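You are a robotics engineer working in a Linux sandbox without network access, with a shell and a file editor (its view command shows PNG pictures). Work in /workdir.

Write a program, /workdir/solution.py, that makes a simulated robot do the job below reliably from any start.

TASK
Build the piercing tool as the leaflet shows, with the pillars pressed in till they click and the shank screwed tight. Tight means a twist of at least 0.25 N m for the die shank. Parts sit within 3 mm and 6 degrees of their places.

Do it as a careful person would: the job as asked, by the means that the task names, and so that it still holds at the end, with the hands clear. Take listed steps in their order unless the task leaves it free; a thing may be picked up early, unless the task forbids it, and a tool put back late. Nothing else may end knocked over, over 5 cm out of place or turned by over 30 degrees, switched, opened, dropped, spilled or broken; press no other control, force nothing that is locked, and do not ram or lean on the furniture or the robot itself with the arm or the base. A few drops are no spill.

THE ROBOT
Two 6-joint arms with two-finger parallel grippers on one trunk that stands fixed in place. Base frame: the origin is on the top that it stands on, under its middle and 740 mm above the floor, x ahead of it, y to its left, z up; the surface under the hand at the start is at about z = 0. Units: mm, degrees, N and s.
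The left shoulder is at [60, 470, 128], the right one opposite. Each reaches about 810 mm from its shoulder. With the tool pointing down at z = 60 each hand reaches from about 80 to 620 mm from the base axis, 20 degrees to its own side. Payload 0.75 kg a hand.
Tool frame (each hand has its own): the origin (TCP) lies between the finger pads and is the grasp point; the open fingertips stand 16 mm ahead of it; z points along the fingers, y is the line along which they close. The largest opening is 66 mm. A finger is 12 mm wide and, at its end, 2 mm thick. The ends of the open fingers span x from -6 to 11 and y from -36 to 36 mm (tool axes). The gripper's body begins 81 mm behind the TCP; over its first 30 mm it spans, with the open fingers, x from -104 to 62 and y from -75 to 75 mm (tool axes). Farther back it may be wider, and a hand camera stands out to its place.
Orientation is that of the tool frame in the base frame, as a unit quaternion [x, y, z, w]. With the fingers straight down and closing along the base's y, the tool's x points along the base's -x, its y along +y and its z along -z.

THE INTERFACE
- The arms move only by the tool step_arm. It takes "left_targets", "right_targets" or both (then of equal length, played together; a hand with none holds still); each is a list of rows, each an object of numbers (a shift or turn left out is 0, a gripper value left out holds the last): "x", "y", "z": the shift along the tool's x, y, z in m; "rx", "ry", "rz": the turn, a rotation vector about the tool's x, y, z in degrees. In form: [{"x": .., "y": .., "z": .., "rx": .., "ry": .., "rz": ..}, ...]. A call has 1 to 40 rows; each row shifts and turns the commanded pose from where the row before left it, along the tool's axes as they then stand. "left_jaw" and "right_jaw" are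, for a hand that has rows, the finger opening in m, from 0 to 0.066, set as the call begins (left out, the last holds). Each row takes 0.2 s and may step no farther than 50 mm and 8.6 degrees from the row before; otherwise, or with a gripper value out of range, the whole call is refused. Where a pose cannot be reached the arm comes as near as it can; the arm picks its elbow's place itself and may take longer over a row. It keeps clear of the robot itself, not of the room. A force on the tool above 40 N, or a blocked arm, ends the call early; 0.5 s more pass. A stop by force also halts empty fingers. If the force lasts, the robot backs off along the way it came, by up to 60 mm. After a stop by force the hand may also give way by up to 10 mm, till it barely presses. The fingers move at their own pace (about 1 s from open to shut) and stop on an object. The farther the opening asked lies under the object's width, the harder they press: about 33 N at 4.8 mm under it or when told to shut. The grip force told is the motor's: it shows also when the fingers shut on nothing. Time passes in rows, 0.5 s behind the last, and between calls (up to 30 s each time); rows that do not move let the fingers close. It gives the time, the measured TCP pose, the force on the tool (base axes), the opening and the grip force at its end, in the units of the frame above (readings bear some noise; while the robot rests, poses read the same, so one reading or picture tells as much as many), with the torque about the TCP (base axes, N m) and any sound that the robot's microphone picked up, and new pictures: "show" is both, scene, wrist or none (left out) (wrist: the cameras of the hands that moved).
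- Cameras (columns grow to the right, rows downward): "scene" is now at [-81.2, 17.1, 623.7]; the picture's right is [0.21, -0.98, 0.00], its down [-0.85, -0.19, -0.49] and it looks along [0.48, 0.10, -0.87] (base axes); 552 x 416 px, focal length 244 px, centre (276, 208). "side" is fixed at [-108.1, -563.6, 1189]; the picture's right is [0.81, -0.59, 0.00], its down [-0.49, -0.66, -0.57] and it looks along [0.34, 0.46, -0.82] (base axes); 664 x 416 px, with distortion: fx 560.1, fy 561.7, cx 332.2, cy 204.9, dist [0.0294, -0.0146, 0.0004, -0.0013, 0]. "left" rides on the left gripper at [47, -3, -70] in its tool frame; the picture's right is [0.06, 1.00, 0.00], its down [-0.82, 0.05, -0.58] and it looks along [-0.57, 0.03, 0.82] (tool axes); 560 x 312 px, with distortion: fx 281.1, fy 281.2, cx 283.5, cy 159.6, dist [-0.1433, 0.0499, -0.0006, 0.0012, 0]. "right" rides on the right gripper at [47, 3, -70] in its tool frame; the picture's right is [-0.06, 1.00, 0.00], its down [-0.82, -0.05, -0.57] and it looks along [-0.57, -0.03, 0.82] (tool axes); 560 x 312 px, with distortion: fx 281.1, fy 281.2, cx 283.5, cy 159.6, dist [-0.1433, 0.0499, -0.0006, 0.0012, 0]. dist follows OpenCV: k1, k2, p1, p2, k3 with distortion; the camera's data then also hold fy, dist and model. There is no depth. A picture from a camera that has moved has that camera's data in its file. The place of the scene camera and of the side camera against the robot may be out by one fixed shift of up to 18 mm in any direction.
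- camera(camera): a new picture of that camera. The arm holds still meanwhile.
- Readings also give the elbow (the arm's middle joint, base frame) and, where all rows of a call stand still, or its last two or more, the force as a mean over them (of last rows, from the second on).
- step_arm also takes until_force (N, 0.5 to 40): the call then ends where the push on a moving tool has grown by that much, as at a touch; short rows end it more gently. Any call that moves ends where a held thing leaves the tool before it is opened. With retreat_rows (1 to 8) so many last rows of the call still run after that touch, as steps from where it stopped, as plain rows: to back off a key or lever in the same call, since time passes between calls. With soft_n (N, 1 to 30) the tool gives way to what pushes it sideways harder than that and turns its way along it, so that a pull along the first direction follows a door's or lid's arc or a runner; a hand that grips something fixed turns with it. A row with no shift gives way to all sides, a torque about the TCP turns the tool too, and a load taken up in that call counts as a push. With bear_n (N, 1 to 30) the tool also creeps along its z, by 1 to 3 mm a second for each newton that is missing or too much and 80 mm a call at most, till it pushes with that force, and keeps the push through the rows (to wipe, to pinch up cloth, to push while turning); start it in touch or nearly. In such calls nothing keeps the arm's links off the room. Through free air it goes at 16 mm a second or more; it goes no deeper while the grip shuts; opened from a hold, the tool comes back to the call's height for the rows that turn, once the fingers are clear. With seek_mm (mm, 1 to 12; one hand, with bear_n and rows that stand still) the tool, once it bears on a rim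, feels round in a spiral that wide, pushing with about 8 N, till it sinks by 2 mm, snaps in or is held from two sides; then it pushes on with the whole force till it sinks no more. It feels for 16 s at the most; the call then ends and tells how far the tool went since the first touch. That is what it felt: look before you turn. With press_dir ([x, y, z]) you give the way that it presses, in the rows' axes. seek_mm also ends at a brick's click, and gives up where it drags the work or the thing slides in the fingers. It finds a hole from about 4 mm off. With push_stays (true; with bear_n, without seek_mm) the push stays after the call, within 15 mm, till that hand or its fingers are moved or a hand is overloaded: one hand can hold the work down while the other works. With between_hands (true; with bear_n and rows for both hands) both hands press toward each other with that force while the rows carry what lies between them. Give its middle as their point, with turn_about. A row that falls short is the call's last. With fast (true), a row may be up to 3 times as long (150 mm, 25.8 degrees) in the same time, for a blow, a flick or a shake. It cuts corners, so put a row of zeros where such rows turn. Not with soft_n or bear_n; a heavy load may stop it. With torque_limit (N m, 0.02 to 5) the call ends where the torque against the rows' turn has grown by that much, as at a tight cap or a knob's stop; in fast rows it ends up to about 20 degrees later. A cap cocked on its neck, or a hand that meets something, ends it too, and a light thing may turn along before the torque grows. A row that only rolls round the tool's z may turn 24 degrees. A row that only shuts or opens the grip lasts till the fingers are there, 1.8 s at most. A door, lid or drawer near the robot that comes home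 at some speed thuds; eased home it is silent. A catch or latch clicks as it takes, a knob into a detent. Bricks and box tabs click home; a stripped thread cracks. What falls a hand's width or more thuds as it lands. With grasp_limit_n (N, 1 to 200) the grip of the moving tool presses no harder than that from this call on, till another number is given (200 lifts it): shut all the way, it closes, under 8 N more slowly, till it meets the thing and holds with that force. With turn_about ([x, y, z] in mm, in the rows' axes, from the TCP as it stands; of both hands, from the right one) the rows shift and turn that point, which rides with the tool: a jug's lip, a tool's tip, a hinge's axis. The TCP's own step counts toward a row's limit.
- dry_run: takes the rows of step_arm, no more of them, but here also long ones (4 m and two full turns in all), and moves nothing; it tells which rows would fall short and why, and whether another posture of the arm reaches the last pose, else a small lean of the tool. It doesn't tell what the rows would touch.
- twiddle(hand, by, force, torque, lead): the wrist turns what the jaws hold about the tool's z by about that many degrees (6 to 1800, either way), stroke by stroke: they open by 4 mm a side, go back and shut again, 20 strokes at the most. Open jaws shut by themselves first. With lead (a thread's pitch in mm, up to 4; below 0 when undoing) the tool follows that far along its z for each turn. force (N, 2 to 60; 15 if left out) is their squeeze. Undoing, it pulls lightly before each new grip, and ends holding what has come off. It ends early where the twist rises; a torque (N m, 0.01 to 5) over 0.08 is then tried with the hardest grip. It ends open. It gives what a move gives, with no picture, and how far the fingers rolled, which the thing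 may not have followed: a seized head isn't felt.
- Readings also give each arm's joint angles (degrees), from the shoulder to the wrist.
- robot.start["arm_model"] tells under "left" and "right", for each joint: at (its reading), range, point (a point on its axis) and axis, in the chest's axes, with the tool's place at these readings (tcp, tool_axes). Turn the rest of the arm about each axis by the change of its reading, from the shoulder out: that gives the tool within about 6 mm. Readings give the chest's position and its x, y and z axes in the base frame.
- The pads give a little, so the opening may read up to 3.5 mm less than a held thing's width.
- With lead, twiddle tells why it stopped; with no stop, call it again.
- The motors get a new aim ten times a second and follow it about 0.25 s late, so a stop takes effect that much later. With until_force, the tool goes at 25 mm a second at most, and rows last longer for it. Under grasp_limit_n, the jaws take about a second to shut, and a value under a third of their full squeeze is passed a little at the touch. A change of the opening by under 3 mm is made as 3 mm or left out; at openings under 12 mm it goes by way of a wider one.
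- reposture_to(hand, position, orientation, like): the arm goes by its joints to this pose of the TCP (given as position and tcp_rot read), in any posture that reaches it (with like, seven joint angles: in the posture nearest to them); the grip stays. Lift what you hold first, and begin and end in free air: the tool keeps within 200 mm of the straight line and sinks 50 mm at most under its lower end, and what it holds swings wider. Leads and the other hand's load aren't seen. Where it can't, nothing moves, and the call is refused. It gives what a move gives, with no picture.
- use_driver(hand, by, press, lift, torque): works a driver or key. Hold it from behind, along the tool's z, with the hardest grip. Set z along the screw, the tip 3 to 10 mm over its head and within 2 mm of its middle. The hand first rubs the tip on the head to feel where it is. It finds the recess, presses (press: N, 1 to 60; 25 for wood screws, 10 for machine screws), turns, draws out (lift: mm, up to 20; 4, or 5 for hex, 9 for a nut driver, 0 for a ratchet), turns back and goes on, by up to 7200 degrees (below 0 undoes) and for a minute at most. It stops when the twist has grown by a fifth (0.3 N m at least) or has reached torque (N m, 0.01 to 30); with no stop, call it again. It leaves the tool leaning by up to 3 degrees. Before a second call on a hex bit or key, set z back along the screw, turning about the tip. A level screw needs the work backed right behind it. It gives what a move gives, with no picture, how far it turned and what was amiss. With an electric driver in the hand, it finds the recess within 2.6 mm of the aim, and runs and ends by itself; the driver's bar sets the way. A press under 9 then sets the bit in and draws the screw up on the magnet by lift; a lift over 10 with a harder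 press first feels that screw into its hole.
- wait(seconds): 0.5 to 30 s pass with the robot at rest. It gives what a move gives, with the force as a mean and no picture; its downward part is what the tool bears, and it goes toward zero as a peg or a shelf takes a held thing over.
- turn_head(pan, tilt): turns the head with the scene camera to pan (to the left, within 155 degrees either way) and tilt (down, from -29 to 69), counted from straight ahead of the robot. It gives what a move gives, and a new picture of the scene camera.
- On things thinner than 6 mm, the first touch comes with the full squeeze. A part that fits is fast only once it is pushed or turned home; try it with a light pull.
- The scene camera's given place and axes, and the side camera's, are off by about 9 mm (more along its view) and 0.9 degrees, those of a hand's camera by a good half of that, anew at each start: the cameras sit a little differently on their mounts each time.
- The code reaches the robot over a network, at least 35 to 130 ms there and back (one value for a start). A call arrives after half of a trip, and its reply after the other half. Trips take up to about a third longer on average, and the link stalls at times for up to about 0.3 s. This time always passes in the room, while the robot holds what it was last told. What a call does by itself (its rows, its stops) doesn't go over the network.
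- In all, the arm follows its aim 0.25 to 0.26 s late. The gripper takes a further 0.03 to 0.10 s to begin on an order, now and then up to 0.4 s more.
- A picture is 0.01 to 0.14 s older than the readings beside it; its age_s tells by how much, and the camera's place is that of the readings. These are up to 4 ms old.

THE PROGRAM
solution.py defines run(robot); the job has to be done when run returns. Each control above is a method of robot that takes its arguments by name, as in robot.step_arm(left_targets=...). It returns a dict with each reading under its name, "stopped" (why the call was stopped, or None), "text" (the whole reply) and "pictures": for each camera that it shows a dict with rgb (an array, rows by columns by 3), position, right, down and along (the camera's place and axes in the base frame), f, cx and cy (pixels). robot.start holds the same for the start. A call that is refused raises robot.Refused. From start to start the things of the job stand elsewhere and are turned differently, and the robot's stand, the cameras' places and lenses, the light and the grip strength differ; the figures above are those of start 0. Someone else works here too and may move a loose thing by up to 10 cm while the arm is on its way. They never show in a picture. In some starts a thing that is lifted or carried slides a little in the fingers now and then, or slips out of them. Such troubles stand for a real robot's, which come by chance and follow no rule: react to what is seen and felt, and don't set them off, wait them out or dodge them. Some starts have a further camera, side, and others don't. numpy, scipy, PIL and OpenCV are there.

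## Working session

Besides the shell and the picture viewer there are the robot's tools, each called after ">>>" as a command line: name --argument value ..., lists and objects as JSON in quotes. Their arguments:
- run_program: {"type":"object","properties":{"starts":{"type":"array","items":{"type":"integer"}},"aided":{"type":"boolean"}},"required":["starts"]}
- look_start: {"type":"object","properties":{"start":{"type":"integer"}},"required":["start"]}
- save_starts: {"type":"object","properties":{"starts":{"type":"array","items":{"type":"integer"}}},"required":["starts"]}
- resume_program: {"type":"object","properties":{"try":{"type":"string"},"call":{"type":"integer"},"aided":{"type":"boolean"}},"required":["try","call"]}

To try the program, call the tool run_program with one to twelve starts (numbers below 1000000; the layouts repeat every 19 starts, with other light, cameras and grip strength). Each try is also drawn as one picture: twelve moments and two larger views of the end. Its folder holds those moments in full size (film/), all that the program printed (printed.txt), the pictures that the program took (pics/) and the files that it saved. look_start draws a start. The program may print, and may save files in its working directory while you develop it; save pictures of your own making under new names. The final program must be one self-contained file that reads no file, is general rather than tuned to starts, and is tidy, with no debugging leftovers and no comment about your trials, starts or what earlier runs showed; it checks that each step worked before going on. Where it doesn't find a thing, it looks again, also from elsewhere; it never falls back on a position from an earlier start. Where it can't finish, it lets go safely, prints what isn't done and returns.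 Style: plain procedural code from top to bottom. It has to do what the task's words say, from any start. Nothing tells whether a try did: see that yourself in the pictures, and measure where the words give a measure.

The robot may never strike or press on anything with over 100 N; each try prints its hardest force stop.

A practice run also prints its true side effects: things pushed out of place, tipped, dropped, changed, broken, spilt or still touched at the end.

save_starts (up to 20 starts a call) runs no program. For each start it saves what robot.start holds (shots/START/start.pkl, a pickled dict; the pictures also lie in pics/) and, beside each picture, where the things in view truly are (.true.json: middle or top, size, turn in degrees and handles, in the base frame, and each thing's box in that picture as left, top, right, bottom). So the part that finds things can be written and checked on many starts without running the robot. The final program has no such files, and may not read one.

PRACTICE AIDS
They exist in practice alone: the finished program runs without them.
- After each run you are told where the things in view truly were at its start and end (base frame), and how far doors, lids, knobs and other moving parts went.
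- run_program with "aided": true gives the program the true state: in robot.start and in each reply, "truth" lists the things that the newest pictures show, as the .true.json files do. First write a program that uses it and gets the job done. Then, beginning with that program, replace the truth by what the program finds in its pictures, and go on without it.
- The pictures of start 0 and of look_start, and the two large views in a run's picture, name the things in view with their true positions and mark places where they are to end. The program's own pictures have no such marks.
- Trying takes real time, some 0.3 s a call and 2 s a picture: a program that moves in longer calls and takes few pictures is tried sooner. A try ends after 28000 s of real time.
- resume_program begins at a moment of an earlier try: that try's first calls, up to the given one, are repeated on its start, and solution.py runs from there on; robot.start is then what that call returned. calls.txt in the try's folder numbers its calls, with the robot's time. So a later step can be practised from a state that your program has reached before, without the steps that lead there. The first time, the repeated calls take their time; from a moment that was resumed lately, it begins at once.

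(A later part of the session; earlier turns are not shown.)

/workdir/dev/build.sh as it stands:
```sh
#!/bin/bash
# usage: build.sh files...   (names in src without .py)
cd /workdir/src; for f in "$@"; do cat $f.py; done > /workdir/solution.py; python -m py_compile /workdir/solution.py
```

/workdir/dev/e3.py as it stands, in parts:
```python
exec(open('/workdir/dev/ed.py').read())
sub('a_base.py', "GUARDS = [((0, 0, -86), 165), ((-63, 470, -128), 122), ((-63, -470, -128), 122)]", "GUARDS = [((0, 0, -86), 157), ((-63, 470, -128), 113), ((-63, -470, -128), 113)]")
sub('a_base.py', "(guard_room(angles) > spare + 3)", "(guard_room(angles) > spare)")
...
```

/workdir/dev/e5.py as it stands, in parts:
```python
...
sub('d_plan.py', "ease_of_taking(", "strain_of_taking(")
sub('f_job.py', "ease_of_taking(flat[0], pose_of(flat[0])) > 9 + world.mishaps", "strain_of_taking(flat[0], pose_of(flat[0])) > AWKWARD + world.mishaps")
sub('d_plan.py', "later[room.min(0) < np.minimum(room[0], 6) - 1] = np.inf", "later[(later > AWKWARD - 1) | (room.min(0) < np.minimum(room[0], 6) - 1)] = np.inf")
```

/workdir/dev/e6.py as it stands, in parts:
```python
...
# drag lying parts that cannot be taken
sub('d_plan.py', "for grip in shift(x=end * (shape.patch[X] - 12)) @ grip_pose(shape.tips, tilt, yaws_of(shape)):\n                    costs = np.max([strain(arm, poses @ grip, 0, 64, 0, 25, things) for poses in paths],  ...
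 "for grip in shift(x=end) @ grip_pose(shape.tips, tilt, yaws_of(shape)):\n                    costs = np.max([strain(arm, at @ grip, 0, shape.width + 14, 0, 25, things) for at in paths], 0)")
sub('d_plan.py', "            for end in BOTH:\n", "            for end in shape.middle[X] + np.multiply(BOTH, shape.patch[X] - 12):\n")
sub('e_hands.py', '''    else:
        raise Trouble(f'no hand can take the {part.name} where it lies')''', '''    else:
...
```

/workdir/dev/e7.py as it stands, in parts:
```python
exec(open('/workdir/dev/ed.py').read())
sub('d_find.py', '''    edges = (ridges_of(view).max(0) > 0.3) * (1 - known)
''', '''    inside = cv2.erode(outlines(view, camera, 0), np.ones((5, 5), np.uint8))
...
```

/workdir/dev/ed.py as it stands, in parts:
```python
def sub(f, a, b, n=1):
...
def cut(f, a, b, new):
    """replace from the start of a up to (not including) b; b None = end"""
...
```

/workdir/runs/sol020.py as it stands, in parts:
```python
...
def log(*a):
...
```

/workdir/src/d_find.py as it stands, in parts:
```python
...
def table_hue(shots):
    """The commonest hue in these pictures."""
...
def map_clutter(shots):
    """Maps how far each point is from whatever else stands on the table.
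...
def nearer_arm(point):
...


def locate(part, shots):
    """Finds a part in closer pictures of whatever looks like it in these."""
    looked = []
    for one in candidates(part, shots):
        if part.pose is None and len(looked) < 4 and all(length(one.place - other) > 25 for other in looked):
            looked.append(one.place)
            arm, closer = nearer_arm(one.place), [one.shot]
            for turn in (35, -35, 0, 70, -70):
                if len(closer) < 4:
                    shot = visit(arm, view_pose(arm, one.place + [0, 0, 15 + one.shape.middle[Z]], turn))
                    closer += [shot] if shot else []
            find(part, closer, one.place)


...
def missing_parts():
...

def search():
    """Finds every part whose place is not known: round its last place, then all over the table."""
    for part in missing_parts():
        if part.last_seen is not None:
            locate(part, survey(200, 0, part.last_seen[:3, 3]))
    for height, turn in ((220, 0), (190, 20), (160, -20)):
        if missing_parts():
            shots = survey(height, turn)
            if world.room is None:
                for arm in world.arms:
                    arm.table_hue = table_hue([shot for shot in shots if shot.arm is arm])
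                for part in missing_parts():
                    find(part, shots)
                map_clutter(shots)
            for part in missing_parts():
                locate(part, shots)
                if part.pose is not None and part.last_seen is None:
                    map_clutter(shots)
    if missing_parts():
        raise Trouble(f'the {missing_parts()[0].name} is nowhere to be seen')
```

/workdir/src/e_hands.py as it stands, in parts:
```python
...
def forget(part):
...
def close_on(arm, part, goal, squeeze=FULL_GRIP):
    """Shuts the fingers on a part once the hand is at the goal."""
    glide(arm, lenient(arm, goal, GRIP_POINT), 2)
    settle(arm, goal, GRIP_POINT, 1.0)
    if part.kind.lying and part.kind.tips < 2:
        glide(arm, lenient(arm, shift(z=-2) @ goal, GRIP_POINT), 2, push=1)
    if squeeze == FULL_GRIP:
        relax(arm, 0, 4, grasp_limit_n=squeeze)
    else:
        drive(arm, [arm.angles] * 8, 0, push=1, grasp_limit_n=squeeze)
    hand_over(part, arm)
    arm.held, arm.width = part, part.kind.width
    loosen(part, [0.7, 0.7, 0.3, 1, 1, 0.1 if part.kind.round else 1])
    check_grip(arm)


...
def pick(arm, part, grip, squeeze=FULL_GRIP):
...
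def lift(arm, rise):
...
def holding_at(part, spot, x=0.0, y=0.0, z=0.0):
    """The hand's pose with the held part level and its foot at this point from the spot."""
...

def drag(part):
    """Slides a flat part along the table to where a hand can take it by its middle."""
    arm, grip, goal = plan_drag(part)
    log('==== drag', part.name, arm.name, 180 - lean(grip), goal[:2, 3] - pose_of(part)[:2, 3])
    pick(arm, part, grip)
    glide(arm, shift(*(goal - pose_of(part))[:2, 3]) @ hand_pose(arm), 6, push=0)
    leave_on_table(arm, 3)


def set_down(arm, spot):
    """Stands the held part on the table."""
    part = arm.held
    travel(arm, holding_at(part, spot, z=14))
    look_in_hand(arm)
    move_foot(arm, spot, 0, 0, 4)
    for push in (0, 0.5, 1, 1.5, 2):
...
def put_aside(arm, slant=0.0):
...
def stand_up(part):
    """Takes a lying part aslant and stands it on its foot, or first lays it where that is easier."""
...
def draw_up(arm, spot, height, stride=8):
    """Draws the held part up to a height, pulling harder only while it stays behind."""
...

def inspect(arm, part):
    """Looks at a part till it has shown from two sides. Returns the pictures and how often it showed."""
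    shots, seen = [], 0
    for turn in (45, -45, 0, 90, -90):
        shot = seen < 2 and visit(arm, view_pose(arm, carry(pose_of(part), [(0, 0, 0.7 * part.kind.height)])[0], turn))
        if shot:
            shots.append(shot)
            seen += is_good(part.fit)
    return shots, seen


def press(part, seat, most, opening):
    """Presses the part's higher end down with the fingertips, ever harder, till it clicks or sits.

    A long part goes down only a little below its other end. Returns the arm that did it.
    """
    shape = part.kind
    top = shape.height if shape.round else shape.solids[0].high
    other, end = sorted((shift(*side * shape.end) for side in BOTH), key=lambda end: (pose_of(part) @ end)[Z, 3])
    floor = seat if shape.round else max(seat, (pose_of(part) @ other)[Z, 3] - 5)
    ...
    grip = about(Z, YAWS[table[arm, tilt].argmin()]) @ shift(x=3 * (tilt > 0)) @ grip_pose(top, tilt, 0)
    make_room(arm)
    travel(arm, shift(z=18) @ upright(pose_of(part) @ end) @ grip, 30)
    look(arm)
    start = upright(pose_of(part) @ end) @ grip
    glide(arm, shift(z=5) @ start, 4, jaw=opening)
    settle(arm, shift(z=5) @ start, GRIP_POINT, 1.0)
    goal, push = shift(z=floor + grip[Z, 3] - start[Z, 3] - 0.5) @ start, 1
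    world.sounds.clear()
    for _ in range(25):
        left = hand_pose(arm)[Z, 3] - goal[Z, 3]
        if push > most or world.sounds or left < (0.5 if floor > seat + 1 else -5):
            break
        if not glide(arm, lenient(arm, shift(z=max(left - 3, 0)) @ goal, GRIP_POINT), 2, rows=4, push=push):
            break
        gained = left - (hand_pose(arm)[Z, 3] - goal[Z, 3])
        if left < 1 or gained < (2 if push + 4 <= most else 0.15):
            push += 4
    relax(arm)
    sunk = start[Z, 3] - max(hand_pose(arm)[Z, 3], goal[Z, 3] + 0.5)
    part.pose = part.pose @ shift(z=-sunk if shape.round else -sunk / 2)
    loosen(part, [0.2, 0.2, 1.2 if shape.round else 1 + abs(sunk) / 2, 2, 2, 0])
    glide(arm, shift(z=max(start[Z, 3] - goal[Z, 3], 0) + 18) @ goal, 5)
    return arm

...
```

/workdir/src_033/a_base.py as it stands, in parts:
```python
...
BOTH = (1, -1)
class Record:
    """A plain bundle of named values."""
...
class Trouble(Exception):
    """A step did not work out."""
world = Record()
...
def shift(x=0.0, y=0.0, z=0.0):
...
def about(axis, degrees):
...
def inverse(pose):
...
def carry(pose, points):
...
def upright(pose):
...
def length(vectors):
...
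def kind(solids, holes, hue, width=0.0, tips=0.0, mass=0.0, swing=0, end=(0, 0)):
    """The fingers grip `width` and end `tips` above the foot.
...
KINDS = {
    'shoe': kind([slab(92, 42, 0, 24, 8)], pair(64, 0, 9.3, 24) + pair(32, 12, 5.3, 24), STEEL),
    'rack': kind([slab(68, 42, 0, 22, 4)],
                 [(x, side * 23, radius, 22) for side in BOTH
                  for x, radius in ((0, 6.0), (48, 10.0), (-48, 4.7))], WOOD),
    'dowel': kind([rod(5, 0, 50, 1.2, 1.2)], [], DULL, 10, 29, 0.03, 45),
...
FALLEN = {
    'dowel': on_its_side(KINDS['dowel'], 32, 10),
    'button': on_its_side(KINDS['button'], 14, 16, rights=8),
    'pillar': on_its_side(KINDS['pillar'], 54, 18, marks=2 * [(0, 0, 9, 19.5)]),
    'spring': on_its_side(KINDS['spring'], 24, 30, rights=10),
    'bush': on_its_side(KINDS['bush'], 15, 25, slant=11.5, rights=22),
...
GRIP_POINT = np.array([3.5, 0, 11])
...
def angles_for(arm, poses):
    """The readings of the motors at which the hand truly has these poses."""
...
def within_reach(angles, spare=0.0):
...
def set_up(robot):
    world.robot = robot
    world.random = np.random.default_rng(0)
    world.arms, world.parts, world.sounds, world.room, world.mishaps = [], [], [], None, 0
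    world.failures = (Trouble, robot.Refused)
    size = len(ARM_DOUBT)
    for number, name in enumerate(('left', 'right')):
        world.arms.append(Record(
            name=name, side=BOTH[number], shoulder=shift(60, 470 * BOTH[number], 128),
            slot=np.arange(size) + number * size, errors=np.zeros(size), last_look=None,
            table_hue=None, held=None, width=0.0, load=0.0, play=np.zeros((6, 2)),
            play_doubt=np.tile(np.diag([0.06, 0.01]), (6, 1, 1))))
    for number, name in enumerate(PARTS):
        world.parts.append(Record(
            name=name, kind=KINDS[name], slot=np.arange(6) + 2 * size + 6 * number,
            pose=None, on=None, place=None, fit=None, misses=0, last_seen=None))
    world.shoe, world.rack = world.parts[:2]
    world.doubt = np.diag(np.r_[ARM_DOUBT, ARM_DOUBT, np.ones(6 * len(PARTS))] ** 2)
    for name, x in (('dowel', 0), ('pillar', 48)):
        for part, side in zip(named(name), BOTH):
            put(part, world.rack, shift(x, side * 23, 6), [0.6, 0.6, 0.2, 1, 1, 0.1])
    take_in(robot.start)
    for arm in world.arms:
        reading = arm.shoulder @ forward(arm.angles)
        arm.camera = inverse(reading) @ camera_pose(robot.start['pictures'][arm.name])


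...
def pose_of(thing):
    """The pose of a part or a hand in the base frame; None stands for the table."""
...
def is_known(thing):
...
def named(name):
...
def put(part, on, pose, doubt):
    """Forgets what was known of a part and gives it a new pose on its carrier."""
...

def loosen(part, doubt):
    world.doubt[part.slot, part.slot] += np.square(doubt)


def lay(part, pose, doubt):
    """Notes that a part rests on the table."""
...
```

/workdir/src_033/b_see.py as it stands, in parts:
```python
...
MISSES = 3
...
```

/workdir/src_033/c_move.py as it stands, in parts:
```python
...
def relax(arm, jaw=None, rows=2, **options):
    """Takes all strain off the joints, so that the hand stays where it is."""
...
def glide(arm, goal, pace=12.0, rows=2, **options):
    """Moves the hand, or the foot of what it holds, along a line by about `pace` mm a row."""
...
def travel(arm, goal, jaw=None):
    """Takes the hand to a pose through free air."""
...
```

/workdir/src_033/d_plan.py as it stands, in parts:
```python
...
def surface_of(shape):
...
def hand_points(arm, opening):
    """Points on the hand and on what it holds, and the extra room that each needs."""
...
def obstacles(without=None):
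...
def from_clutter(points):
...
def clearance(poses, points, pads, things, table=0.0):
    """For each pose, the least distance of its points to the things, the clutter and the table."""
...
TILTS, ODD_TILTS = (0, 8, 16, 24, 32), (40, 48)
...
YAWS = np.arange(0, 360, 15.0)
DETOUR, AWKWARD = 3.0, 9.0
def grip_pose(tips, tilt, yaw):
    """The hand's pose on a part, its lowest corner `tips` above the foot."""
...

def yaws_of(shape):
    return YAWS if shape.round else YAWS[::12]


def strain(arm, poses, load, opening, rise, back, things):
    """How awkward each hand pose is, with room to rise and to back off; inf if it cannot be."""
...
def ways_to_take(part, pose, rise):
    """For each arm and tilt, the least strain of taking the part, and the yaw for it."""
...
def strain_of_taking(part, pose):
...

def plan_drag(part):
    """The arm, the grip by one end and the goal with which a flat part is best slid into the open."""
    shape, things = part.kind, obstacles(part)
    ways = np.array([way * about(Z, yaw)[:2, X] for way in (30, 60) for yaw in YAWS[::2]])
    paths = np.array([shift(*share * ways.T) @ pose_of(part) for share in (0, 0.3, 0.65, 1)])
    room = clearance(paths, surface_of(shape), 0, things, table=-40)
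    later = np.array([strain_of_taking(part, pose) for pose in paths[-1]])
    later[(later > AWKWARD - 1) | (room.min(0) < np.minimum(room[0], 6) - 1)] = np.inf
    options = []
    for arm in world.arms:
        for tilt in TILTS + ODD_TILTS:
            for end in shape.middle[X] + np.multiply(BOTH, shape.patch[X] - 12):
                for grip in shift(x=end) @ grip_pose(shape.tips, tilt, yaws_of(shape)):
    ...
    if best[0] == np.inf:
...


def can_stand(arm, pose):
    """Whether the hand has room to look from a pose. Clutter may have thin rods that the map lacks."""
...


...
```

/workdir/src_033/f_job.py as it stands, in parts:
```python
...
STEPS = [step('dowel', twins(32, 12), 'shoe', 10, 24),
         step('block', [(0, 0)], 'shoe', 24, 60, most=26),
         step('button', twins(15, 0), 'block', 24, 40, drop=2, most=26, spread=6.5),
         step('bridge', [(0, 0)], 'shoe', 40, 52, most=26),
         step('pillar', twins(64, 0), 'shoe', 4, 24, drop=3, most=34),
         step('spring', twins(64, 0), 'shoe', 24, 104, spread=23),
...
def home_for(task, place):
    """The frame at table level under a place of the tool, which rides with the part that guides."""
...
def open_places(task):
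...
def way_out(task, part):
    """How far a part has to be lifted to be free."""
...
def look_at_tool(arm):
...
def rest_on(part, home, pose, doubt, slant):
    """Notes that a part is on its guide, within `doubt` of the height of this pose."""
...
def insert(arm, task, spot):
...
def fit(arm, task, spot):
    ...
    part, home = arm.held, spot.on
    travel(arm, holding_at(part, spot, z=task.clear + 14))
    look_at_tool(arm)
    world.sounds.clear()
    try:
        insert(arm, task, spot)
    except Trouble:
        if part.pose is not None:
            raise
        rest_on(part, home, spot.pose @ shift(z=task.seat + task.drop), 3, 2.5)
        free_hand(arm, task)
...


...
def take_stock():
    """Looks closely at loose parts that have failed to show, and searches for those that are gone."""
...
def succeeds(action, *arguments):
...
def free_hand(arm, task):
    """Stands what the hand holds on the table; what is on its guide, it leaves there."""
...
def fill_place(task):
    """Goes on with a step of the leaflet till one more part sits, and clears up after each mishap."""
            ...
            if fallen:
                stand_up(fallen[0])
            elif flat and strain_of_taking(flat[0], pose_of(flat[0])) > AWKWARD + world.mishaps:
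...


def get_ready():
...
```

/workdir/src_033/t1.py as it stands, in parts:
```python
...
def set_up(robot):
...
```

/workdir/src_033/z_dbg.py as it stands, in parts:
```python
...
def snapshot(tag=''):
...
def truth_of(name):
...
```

View /workdir/v/a.png

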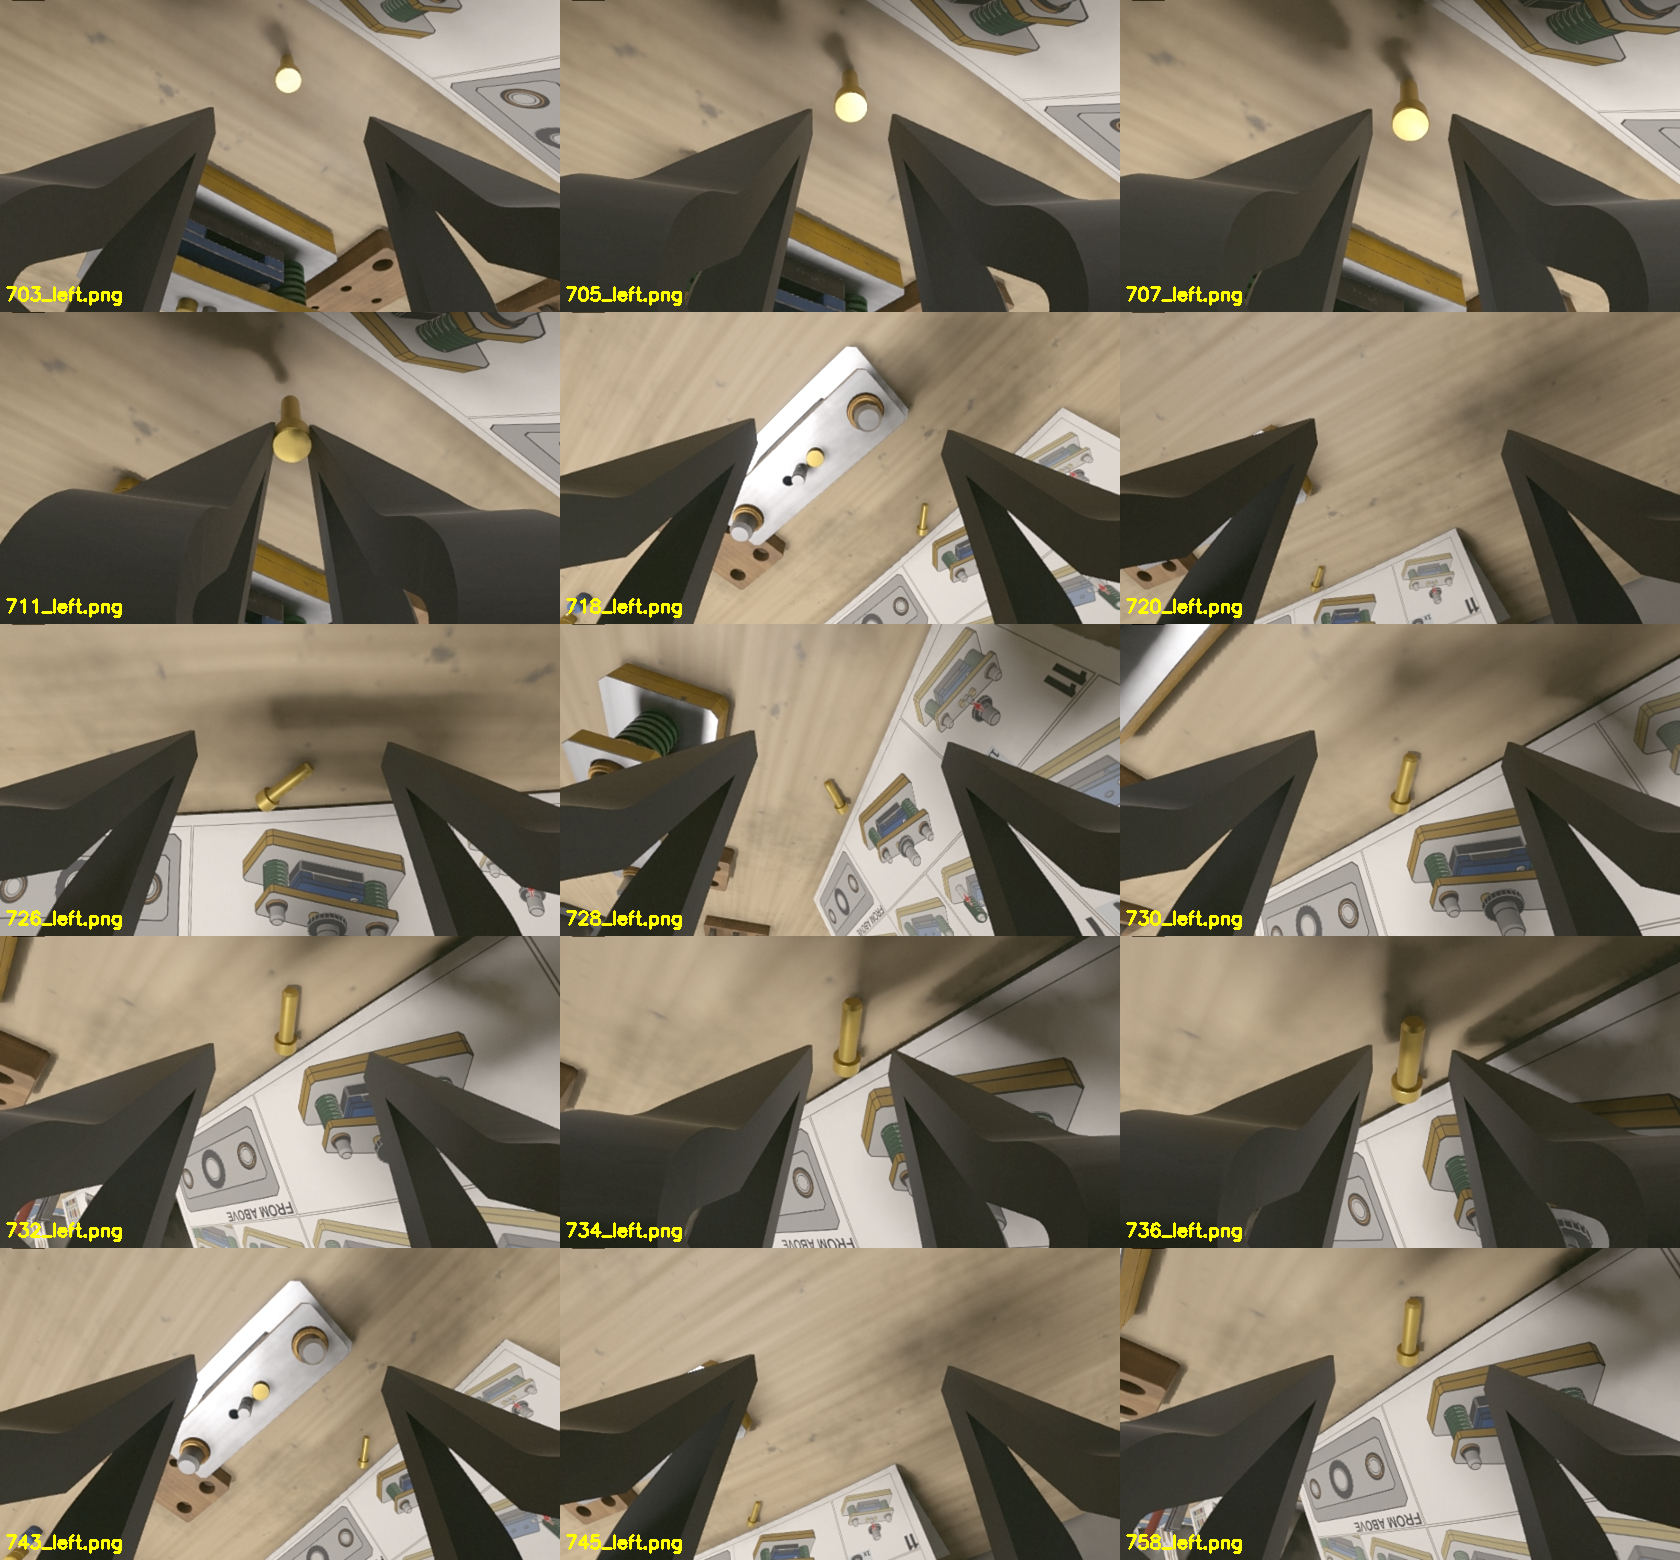

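```bash
cd /workdir; python - <<'EOF'
exec(open('dev/ed.py').read())
# a pin may drop back into the rack
sub('a_base.py', """pose=None, on=None, place=None, fit=None, misses=0, last_seen=None))""",
 """pose=None, on=None, place=None,
            fit=None, misses=0, last_seen=None, in_rack=None, fumbled=False))""")
sub('a_base.py', """np.arange(6) + 2 * size + 6 * number,
            pose=None""", """np.arange(6) + 2 * size + 6 * number, pose=None""")
sub('a_base.py', """            put(part, world.rack, shift(x, side * 23, 6), [0.6, 0.6, 0.2, 1, 1, 0.1])
""", """            part.in_rack = shift(x, side * 23, 6)
            put_in_rack(part)
""")
sub('a_base.py', """def loosen(part, doubt):""", """def put_in_rack(part):
    put(part, world.rack, part.in_rack, [0.6, 0.6, 0.2, 1, 1, 0.1])


def loosen(part, doubt):""")
# move inspect next to the other ways of looking
s = open('/workdir/src/e_hands.py').read()
a, b = s.index('def inspect(arm, part):'), s.index('def press(part, seat')
insp = s[a:b]
open('/workdir/src/e_hands.py', 'w').write(s[:a] + s[b:])
sub('d_find.py', """def locate(part, shots):""", insp + '''def look_in_rack(part):
    """A pin that slips from the fingers as it is drawn drops back into its hole."""
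    put_in_rack(part)
    if inspect(nearer_arm(pose_of(part)[:3, 3]), part)[1] < 2:
        part.pose, part.on = None, None


def locate(part, shots):''')
sub('d_find.py', """    for part in missing_parts():
        if part.last_seen is not None:
            locate(""", """    for part in missing_parts():
        if part.in_rack is not None and is_known(world.rack):
            part.kind = KINDS[part.name]
            look_in_rack(part)
        if part.pose is None and part.last_seen is not None:
            locate(""")
sub('d_find.py', """            part.kind = KINDS[part.name]
            look_in_rack(part)""", """            look_in_rack(part)""")
sub('d_find.py', """    put_in_rack(part)
    if inspect""", """    part.kind = KINDS[part.name]
    put_in_rack(part)
    if inspect""")
# the width where the fingers are
sub('d_plan.py', """def yaws_of(shape):""", '''def width_at(shape, grip):
    """How wide a part is between the fingers."""
    along = carry(inverse(shape.frame) @ grip, [GRIP_POINT])[0, Z]
    rods = [solid for solid in shape.solids if shape.lying and solid.low - 4 < along < solid.high + 4]
    return max([2 * solid.radius for solid in rods], default=shape.width)


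def yaws_of(shape):''')
sub('e_hands.py', """    arm.held, arm.width = part, part.kind.width
""", """    arm.held, arm.width = part, width_at(part.kind, inverse(part.pose))
""")
cut('d_plan.py', 'def plan_drag(part):', 'def can_stand(', '''def cramp(poses):
    """The strain of nearness to clutter, which is mapped only roughly."""
    return 100 / np.maximum(from_clutter(poses[..., :3, 3]), 5)


def plan_drag(part):
    """The arm, the grip by one end and the goal with which a flat or lying part is best slid into the open."""
    shape, things = part.kind, obstacles(part)
    ways = np.array([way * about(Z, yaw)[:2, X] for way in (30, 60) for yaw in YAWS[::2]])
    paths = np.array([shift(*share * ways.T) @ pose_of(part) for share in (0, 0.3, 0.65, 1)])
    room = clearance(paths, surface_of(shape), 0, things, table=-40)
    later = np.array([strain_of_taking(part, pose) for pose in paths[-1]])
    later[(later > AWKWARD - 1) | (room.min(0) < np.minimum(room[0], 6) - 1)] = np.inf
    ends = shift(x=shape.middle[X] + np.multiply(BOTH, shape.patch[X] - 12))
    options = []
    for arm in world.arms:
        for tilt in TILTS + ODD_TILTS:
            for end in ends:
                for grip in end @ grip_pose(shape.tips, tilt, yaws_of(shape)):
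                    costs = np.max([strain(arm, at @ grip, 0, shape.width + 14, 0, 25, things) for at in paths], 0)
                    costs += later + (tilt / 24) ** 2 + cramp(pose_of(part) @ end) + cramp(paths[-1])
                    if width_at(shape, grip) < shape.width + 1:
                        options.append((costs.min(), arm, grip, paths[-1, costs.argmin()]))
    best = min(options, key=lambda option: option[0])
    if best[0] == np.inf:
        part.misses = MISSES
        raise Trouble(f'no hand can get at the {part.name}')
    return best[1:]


''')
sub('e_hands.py', '''"""Slides a flat part along the table to where a hand can take it by its middle."""''', '''"""Slides a flat or lying part along the table to where a hand can take it well."""''')
sub('e_hands.py', """    else:
        drag(part)


# ----""", '''    else:
        drag(part)


def recover(part):
    """Sets about standing a fallen part up; after an attempt that failed, it drags the part away first."""
    part.fumbled = not part.fumbled
    if part.fumbled:
        stand_up(part)
    else:
        drag(part)
    part.fumbled = False


# ----''')
sub('f_job.py', "stand_up(fallen[0])", "recover(fallen[0])")
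sub('f_job.py', """    travel(arm, holding_at(part, spot, z=task.clear + 14))
    look_at_tool(arm)
    world.sounds.clear()
    try:
        insert(arm, task, spot)
    except Trouble:
        if part.pose is not None:
            raise
""", """    world.sounds.clear()
    try:
        travel(arm, holding_at(part, spot, z=task.clear + 14))
        look_at_tool(arm)
        insert(arm, task, spot)
    except Trouble:
        if part.pose is not None or length((part.last_seen - pose_of(home))[:2, 3]) > 15:
            raise
""")
EOF
diff -r src src_033 | grep -c '^[<>]'; cat src/t6.py src/t7.py; cat dev/ed.py; grep -n "def set_up" -A22 src/a_base.py
```

```text
92

def _run(robot):
    set_up(robot); get_ready()
    arm = world.arms[0]; travel(arm, over(arm, 330, 470, 230))
    rng = np.random.default_rng(int(abs(robot.start['left_position'][0]) * 10)); out = []
    while len(out) < 500:
        post = len(out) % 3 == 2
        a, r = rng.uniform(-125, 30), rng.uniform(90, 230)
        x, y = 60 + r * np.cos(np.radians(a)), 470 + r * np.sin(np.radians(a))
        if post:
            a, r = rng.uniform(0, 90), rng.uniform(30, 130); x, y = r * np.cos(np.radians(a)), r * np.sin(np.radians(a))
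        goal = shift(x, y, rng.uniform(15, 200) if rng.random() < 0.5 else rng.uniform(15, 40)) @ about(Z, rng.uniform(0, 360)) @ about(Y, 180 - rng.uniform(-15, 45))
        q = backward(inverse(arm.shoulder) @ goal)
        away = goal[:3, 3] - ([0, 0, 0] if post else arm.shoulder[:3, 3]); away[2] = 0; away *= 130 / length(away)
        q0 = backward(inverse(arm.shoulder) @ shift(*away) @ goal)
        if not (within_reach(q, 0) and within_reach(q0, 0)): continue
        qs = list(np.linspace(arm.aim, q0, 9)) + list(backward(inverse(arm.shoulder) @ shift(*(np.linspace(1, 0, 27)[1:, None] * away).T) @ goal))
        poses = forward(np.array(qs))
        rows = [dict(zip(ROW_KEYS, (between(a, b) / [1000, 1000, 1000, 1, 1, 1]).tolist())) for a, b in zip(poses, poses[1:])]
        try: r = robot.robot.dry_run(left_targets=rows)
        except robot.Refused as e: r = {'text': 'REFUSED ' + str(e)}
        out.append((np.array(qs), r['text'], post))
    pickle.dump(out, open('dry.pkl', 'wb'))

def drop_test(name):
    task = [t for t in STEPS if t.name == name][0]
    part = min(named(name), key=lambda p: min(w[0] for w in ways_to_take(p, pose_of(p), way_out(task, p)).values()))
    taking = ways_to_take(part, pose_of(part), way_out(task, part))
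    arm, tilt = min(taking, key=lambda w: taking[w][0] + w[1] / 10)
    log('==== drop', name)
    pick(arm, part, grip_pose(part.kind.tips, tilt, taking[arm, tilt][1])); lift(arm, way_out(task, part))
    rng = np.random.default_rng(int(abs(world.shoe.pose[0, 3]) * 10) + len(name))
    floors = [world.shoe, world.shoe, world.rack, named('plate')[0], named('block')[0]]
    for _ in range(500):
        floor = floors[rng.integers(len(floors))]
        slant = rng.choice([3, 15, 30]) if name in ('dowel', 'pillar', 'punch') else rng.choice([3, 25, 60])
        at = pose_of(floor) @ shift(*rng.uniform(-0.6, 0.6, 2) * floor.kind.patch, floor.kind.middle[Z] + 22 + part.kind.radius * np.sin(np.radians(slant)))
        goal = at @ about(Z, rng.uniform(0, 360)) @ about(Y, slant) @ about(Z, rng.uniform(0, 360)) @ inverse(part.pose)
        if can_stand(arm, goal) and abs(angles_for(arm, goal)[3]) < 70: break
    travel(arm, goal); relax(arm, 66, 6); forget(part); back_off(arm, 60)
    for attempt in range(4):
        try:
            snapshot(name); take_stock()
            if part.kind.lying: stand_up(part); continue
            if pose_of(part)[Z, 3] < 3: break
            taking = ways_to_take(part, pose_of(part), 15)
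            arm, tilt = min(taking, key=lambda w: taking[w][0] + w[1] / 10)
            log('==== take', name, taking[arm, tilt][0], pose_of(part)[:3, 3], lean(pose_of(part)))
            if taking[arm, tilt][0] == np.inf: break
            pick(arm, part, grip_pose(part.kind.tips, tilt, taking[arm, tilt][1])); lift(arm, 15); put_aside(arm)
        except world.failures as trouble:
            log('TROUBLE', trouble)
            for a in world.arms: free_hand(a, task)
            if 'nowhere' in str(trouble): break
    log('RESULT', name, floor.name, slant, [None if p.pose is None else pose_of(p)[:3, 3].round() for p in named(name)], truth_of(name))
    for p in missing_parts(): put(p, None, shift(900, 900), np.ones(6))
_survey = survey
def survey(height, turn, near=None):
    return _survey(height, turn, near) if height >= 200 else []
def _run(robot):
    set_up(robot); get_ready(); search()
    for name in ('dowel', 'button', 'pillar', 'spring', 'bush', 'punch', 'shank'):
        try: drop_test(name)
        except world.failures as trouble:
            log('TROUBLE outer', trouble)
            for a in world.arms: free_hand(a, STEPS[0])
def sub(f, a, b, n=1):
    s = open('/workdir/src/' + f).read(); assert s.count(a) >= 1, (f, a); open('/workdir/src/' + f, 'w').write(s.replace(a, b) if n == 0 else s.replace(a, b, n))
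def cut(f, a, b, new):
    """replace from the start of a up to (not including) b; b None = end"""
    s = open('/workdir/src/' + f).read(); i = s.index(a); j = len(s) if b is None else s.index(b, i + 1)
    open('/workdir/src/' + f, 'w').write(s[:i] + new + s[j:])
268:def set_up(robot):
269-    world.robot = robot
270-    world.random = np.random.default_rng(0)
271-    world.arms, world.parts, world.sounds, world.room, world.mishaps = [], [], [], None, 0
272-    world.failures = (Trouble, robot.Refused)
273-    size = len(ARM_DOUBT)
274-    for number, name in enumerate(('left', 'right')):
275-        world.arms.append(Record(
276-            name=name, side=BOTH[number], shoulder=shift(60, 470 * BOTH[number], 128),
277-            slot=np.arange(size) + number * size, errors=np.zeros(size), last_look=None,
278-            table_hue=None, held=None, width=0.0, load=0.0, play=np.zeros((6, 2)),
279-            play_doubt=np.tile(np.diag([0.06, 0.01]), (6, 1, 1))))
280-    for number, name in enumerate(PARTS):
281-        world.parts.append(Record(
282-            name=name, kind=KINDS[name], slot=np.arange(6) + 2 * size + 6 * number, pose=None, on=None, place=None,
283-            fit=None, misses=0, last_seen=None, in_rack=None, fumbled=False))
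284-    world.shoe, world.rack = world.parts[:2]
285-    world.doubt = np.diag(np.r_[ARM_DOUBT, ARM_DOUBT, np.ones(6 * len(PARTS))] ** 2)
286-    for name, x in (('dowel', 0), ('pillar', 48)):
287-        for part, side in zip(named(name), BOTH):
288-            part.in_rack = shift(x, side * 23, 6)
289-            put_in_rack(part)
290-    take_in(robot.start)
```

```bash
cd /workdir; cat > src/t8.py <<'EOF'

def tidy_up(part, task):
    world.mishaps = 1
    while world.mishaps < 7:
        try:
            snapshot(part.name); take_stock()
            if not part.kind.lying: break
            recover(part)
        except world.failures as trouble:
            log('TROUBLE', trouble); world.mishaps += 1
            for a in world.arms: free_hand(a, task)
            if 'nowhere' in str(trouble): break
    log('RESULT', part.name, world.mishaps, part.kind.lying, part.on and part.on.name, None if part.pose is None else pose_of(part)[:3, 3].round(), truth_of(part.name))
    for p in missing_parts(): put(p, None, shift(900, 900), np.ones(6))
    world.mishaps = 0
def take_one(name):
    task = [t for t in STEPS if t.name == name][0]
    part = min(named(name), key=lambda p: min(w[0] for w in ways_to_take(p, pose_of(p), way_out(task, p)).values()))
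    taking = ways_to_take(part, pose_of(part), way_out(task, part))
    arm, tilt = min(taking, key=lambda w: taking[w][0] + w[1] / 10)
    pick(arm, part, grip_pose(part.kind.tips, tilt, taking[arm, tilt][1]))
    return task, part, arm
def rack_test(name):
    log('==== rackdrop', name)
    task, part, arm = take_one(name)
    arm.load = part.kind.mass; draw_up(arm, Record(on=None, pose=upright(pose_of(part))), 9, 13)
    relax(arm, arm.width + 8, 6); forget(part); free_hand(arm, task)
    tidy_up(part, task)
def edge_test(name):
    log('==== edgedrop', name)
    task, part, arm = take_one(name); lift(arm, way_out(task, part))
    rng = np.random.default_rng(int(abs(world.shoe.pose[0, 3]) * 10) + len(name))
    best = None
    for _ in range(6000):
        p = np.array([rng.uniform(250, 540), rng.uniform(-300, 300), 0]); yaw = rng.uniform(0, 360); slant = 35 if name in ('dowel', 'punch', 'pillar') else 55
        head = carry(shift(*p) @ about(Z, yaw), [(part.kind.height, 0, 0)])[0]
        if abs(from_clutter(head) - part.kind.radius - 2) > 3 or from_clutter(p) < part.kind.radius + 12: continue
        at = shift(*p) @ about(Z, yaw) @ shift(z=5 + part.kind.radius * np.sin(np.radians(slant))) @ about(Y, slant) @ about(Z, rng.uniform(0, 360))
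        goal = at @ inverse(part.pose)
        if within_reach(angles_for(arm, goal), 6) and abs(angles_for(arm, goal)[3]) < 80 and clearance(goal[None], *hand_points(arm, arm.width + 12), obstacles())[0] > 3:
            best = goal; break
    if best is None:
        log('no place'); put_aside(arm); return
    travel(arm, shift(z=15) @ best); glide(arm, best, 4); relax(arm, arm.width + 12, 6); forget(part); succeeds(back_off, arm, 60)
    tidy_up(part, task)
_survey = survey
def survey(height, turn, near=None):
    return _survey(height, turn, near) if height >= 200 else []
_full = _run
def _run(robot):
    if robot.start['time'] > 0:
        robot.start = robot.step_arm(left_targets=[{}] * 2, right_targets=[{}] * 2, left_jaw=0.066, right_jaw=0.066, show='wrist')
        _set_up(robot); _get_ready()
        lay(world.shoe, shift(358, 71) @ about(Z, -94), 1); lay(world.rack, shift(353, -86) @ about(Z, -3), 1.5); lay(named('shank')[0], shift(227, 466), 1)
        for task in STEPS[:-1]:
            for part, place in zip(named(task.name), task.places[::-1] if task.name == 'punch' else task.places):
                home = home_for(task, place); rest_on(part, home, shift(z=task.seat), 0.5, 0.5); part.place = place
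        punch = named('punch')[1]; punch.place = None; punch.kind = FALLEN['punch']; lay(punch, shift(514, 66) @ about(Z, -35), 5)
        shots = survey(220, 0)
        for arm in world.arms: arm.table_hue = table_hue([shot for shot in shots if shot.arm is arm])
        map_clutter(shots); forget(punch)
        for task in STEPS[:-1]:
            while open_places(task): fill_place(task)
        return
    set_up(robot); get_ready(); search()
    for test, name in [(rack_test, 'dowel'), (rack_test, 'pillar')] + [(edge_test, n) for n in ('punch', 'dowel', 'button', 'spring', 'bush', 'pillar')]:
        try: test(name)
        except world.failures as trouble:
            log('TROUBLE outer', trouble)
            for a in world.arms: free_hand(a, STEPS[0])
EOF
dev/build.sh a_base b_see c_move d_plan d_find e_hands f_job z_dbg t1 t8
```

```text
(no output)
```

>>> resume_program --try "033_start190" --call 659 --aided true

```text
start 190: the program ran to its end; ended at 1885 s after 167 calls; force stops 0; side effects: none; picture: runs/034_start190/film.png
truly, at the start (base frame, mm): die shoe middle [358.0, 71.0, 12.0], turned -94.0 degrees; die block middle [142.0, 210.0, 8.0], turned -36.0 degrees; stripper bridge middle [462.0, 282.0, 9.0], turned -111.0 degrees; punch plate middle [204.0, -118.0, 17.0], turned 91.0 degrees; dowel pin middle [354.0, -63.0, 31.0], turned -93.0 degrees; die button middle [375.0, 265.0, 11.0], turned -149.0 degrees; die spring middle [250.0, 113.0, 20.0], turned -110.0 degrees; pillar bush middle [469.0, -263.0, 12.0], turned 47.0 degrees; piercing punch middle [260.0, -99.0, 19.0], turned 97.0 degrees; dowel pin middle [352.0, -109.0, 31.0], turned -93.0 degrees; die button middle [402.0, -205.0, 11.0], turned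 -166.0 degrees; die spring middle [238.0, 203.0, 20.0], turned 84.0 degrees; pillar bush middle [483.0, 6.0, 12.0], turned 105.0 degrees; piercing punch middle [499.0, 104.0, 19.0], turned -38.0 degrees; die shank middle [227.0, 466.0, 21.0], turned -21.0 degrees; guide pillar middle [402.0, -65.0, 56.0], turned -93.0 degrees
truly, at the end (base frame, mm): die shoe middle [358.0, 71.0, 12.0], turned -94.0 degrees; die block middle [357.0, 71.0, 32.0], turned -94.0 degrees; stripper bridge middle [358.0, 71.0, 49.0], turned -94.0 degrees; punch plate middle [357.0, 72.0, 86.0], turned 86.0 degrees; dowel pin middle [348.0, 104.0, 35.0], turned -128.0 degrees; die button middle [358.0, 86.0, 35.0], turned -156.0 degrees; die spring middle [352.0, 7.0, 44.0], turned -94.0 degrees; pillar bush middle [352.0, 8.0, 76.0], turned 147.0 degrees; piercing punch middle [358.0, 87.0, 70.0], turned 75.0 degrees; dowel pin middle [367.0, 38.0, 35.0], turned -38.0 degrees; die button middle [356.0, 56.0, 35.0], turned -109.0 degrees; die spring middle [362.0, 134.0, 44.0], turned 64.0 degrees; pillar bush middle [362.0, 135.0, 76.0], turned 100.0 degrees; piercing punch middle [356.0, 57.0, 70.0], turned -143.0 degrees; die shank middle [227.0, 466.0, 21.0], turned -21.0 degrees; guide pillar middle [363.0, 135.0, 54.0], turned -65.0 degrees
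While fitting a punch: the punch is not where it was.
While fitting a punch: no hand can get at the punch.
```

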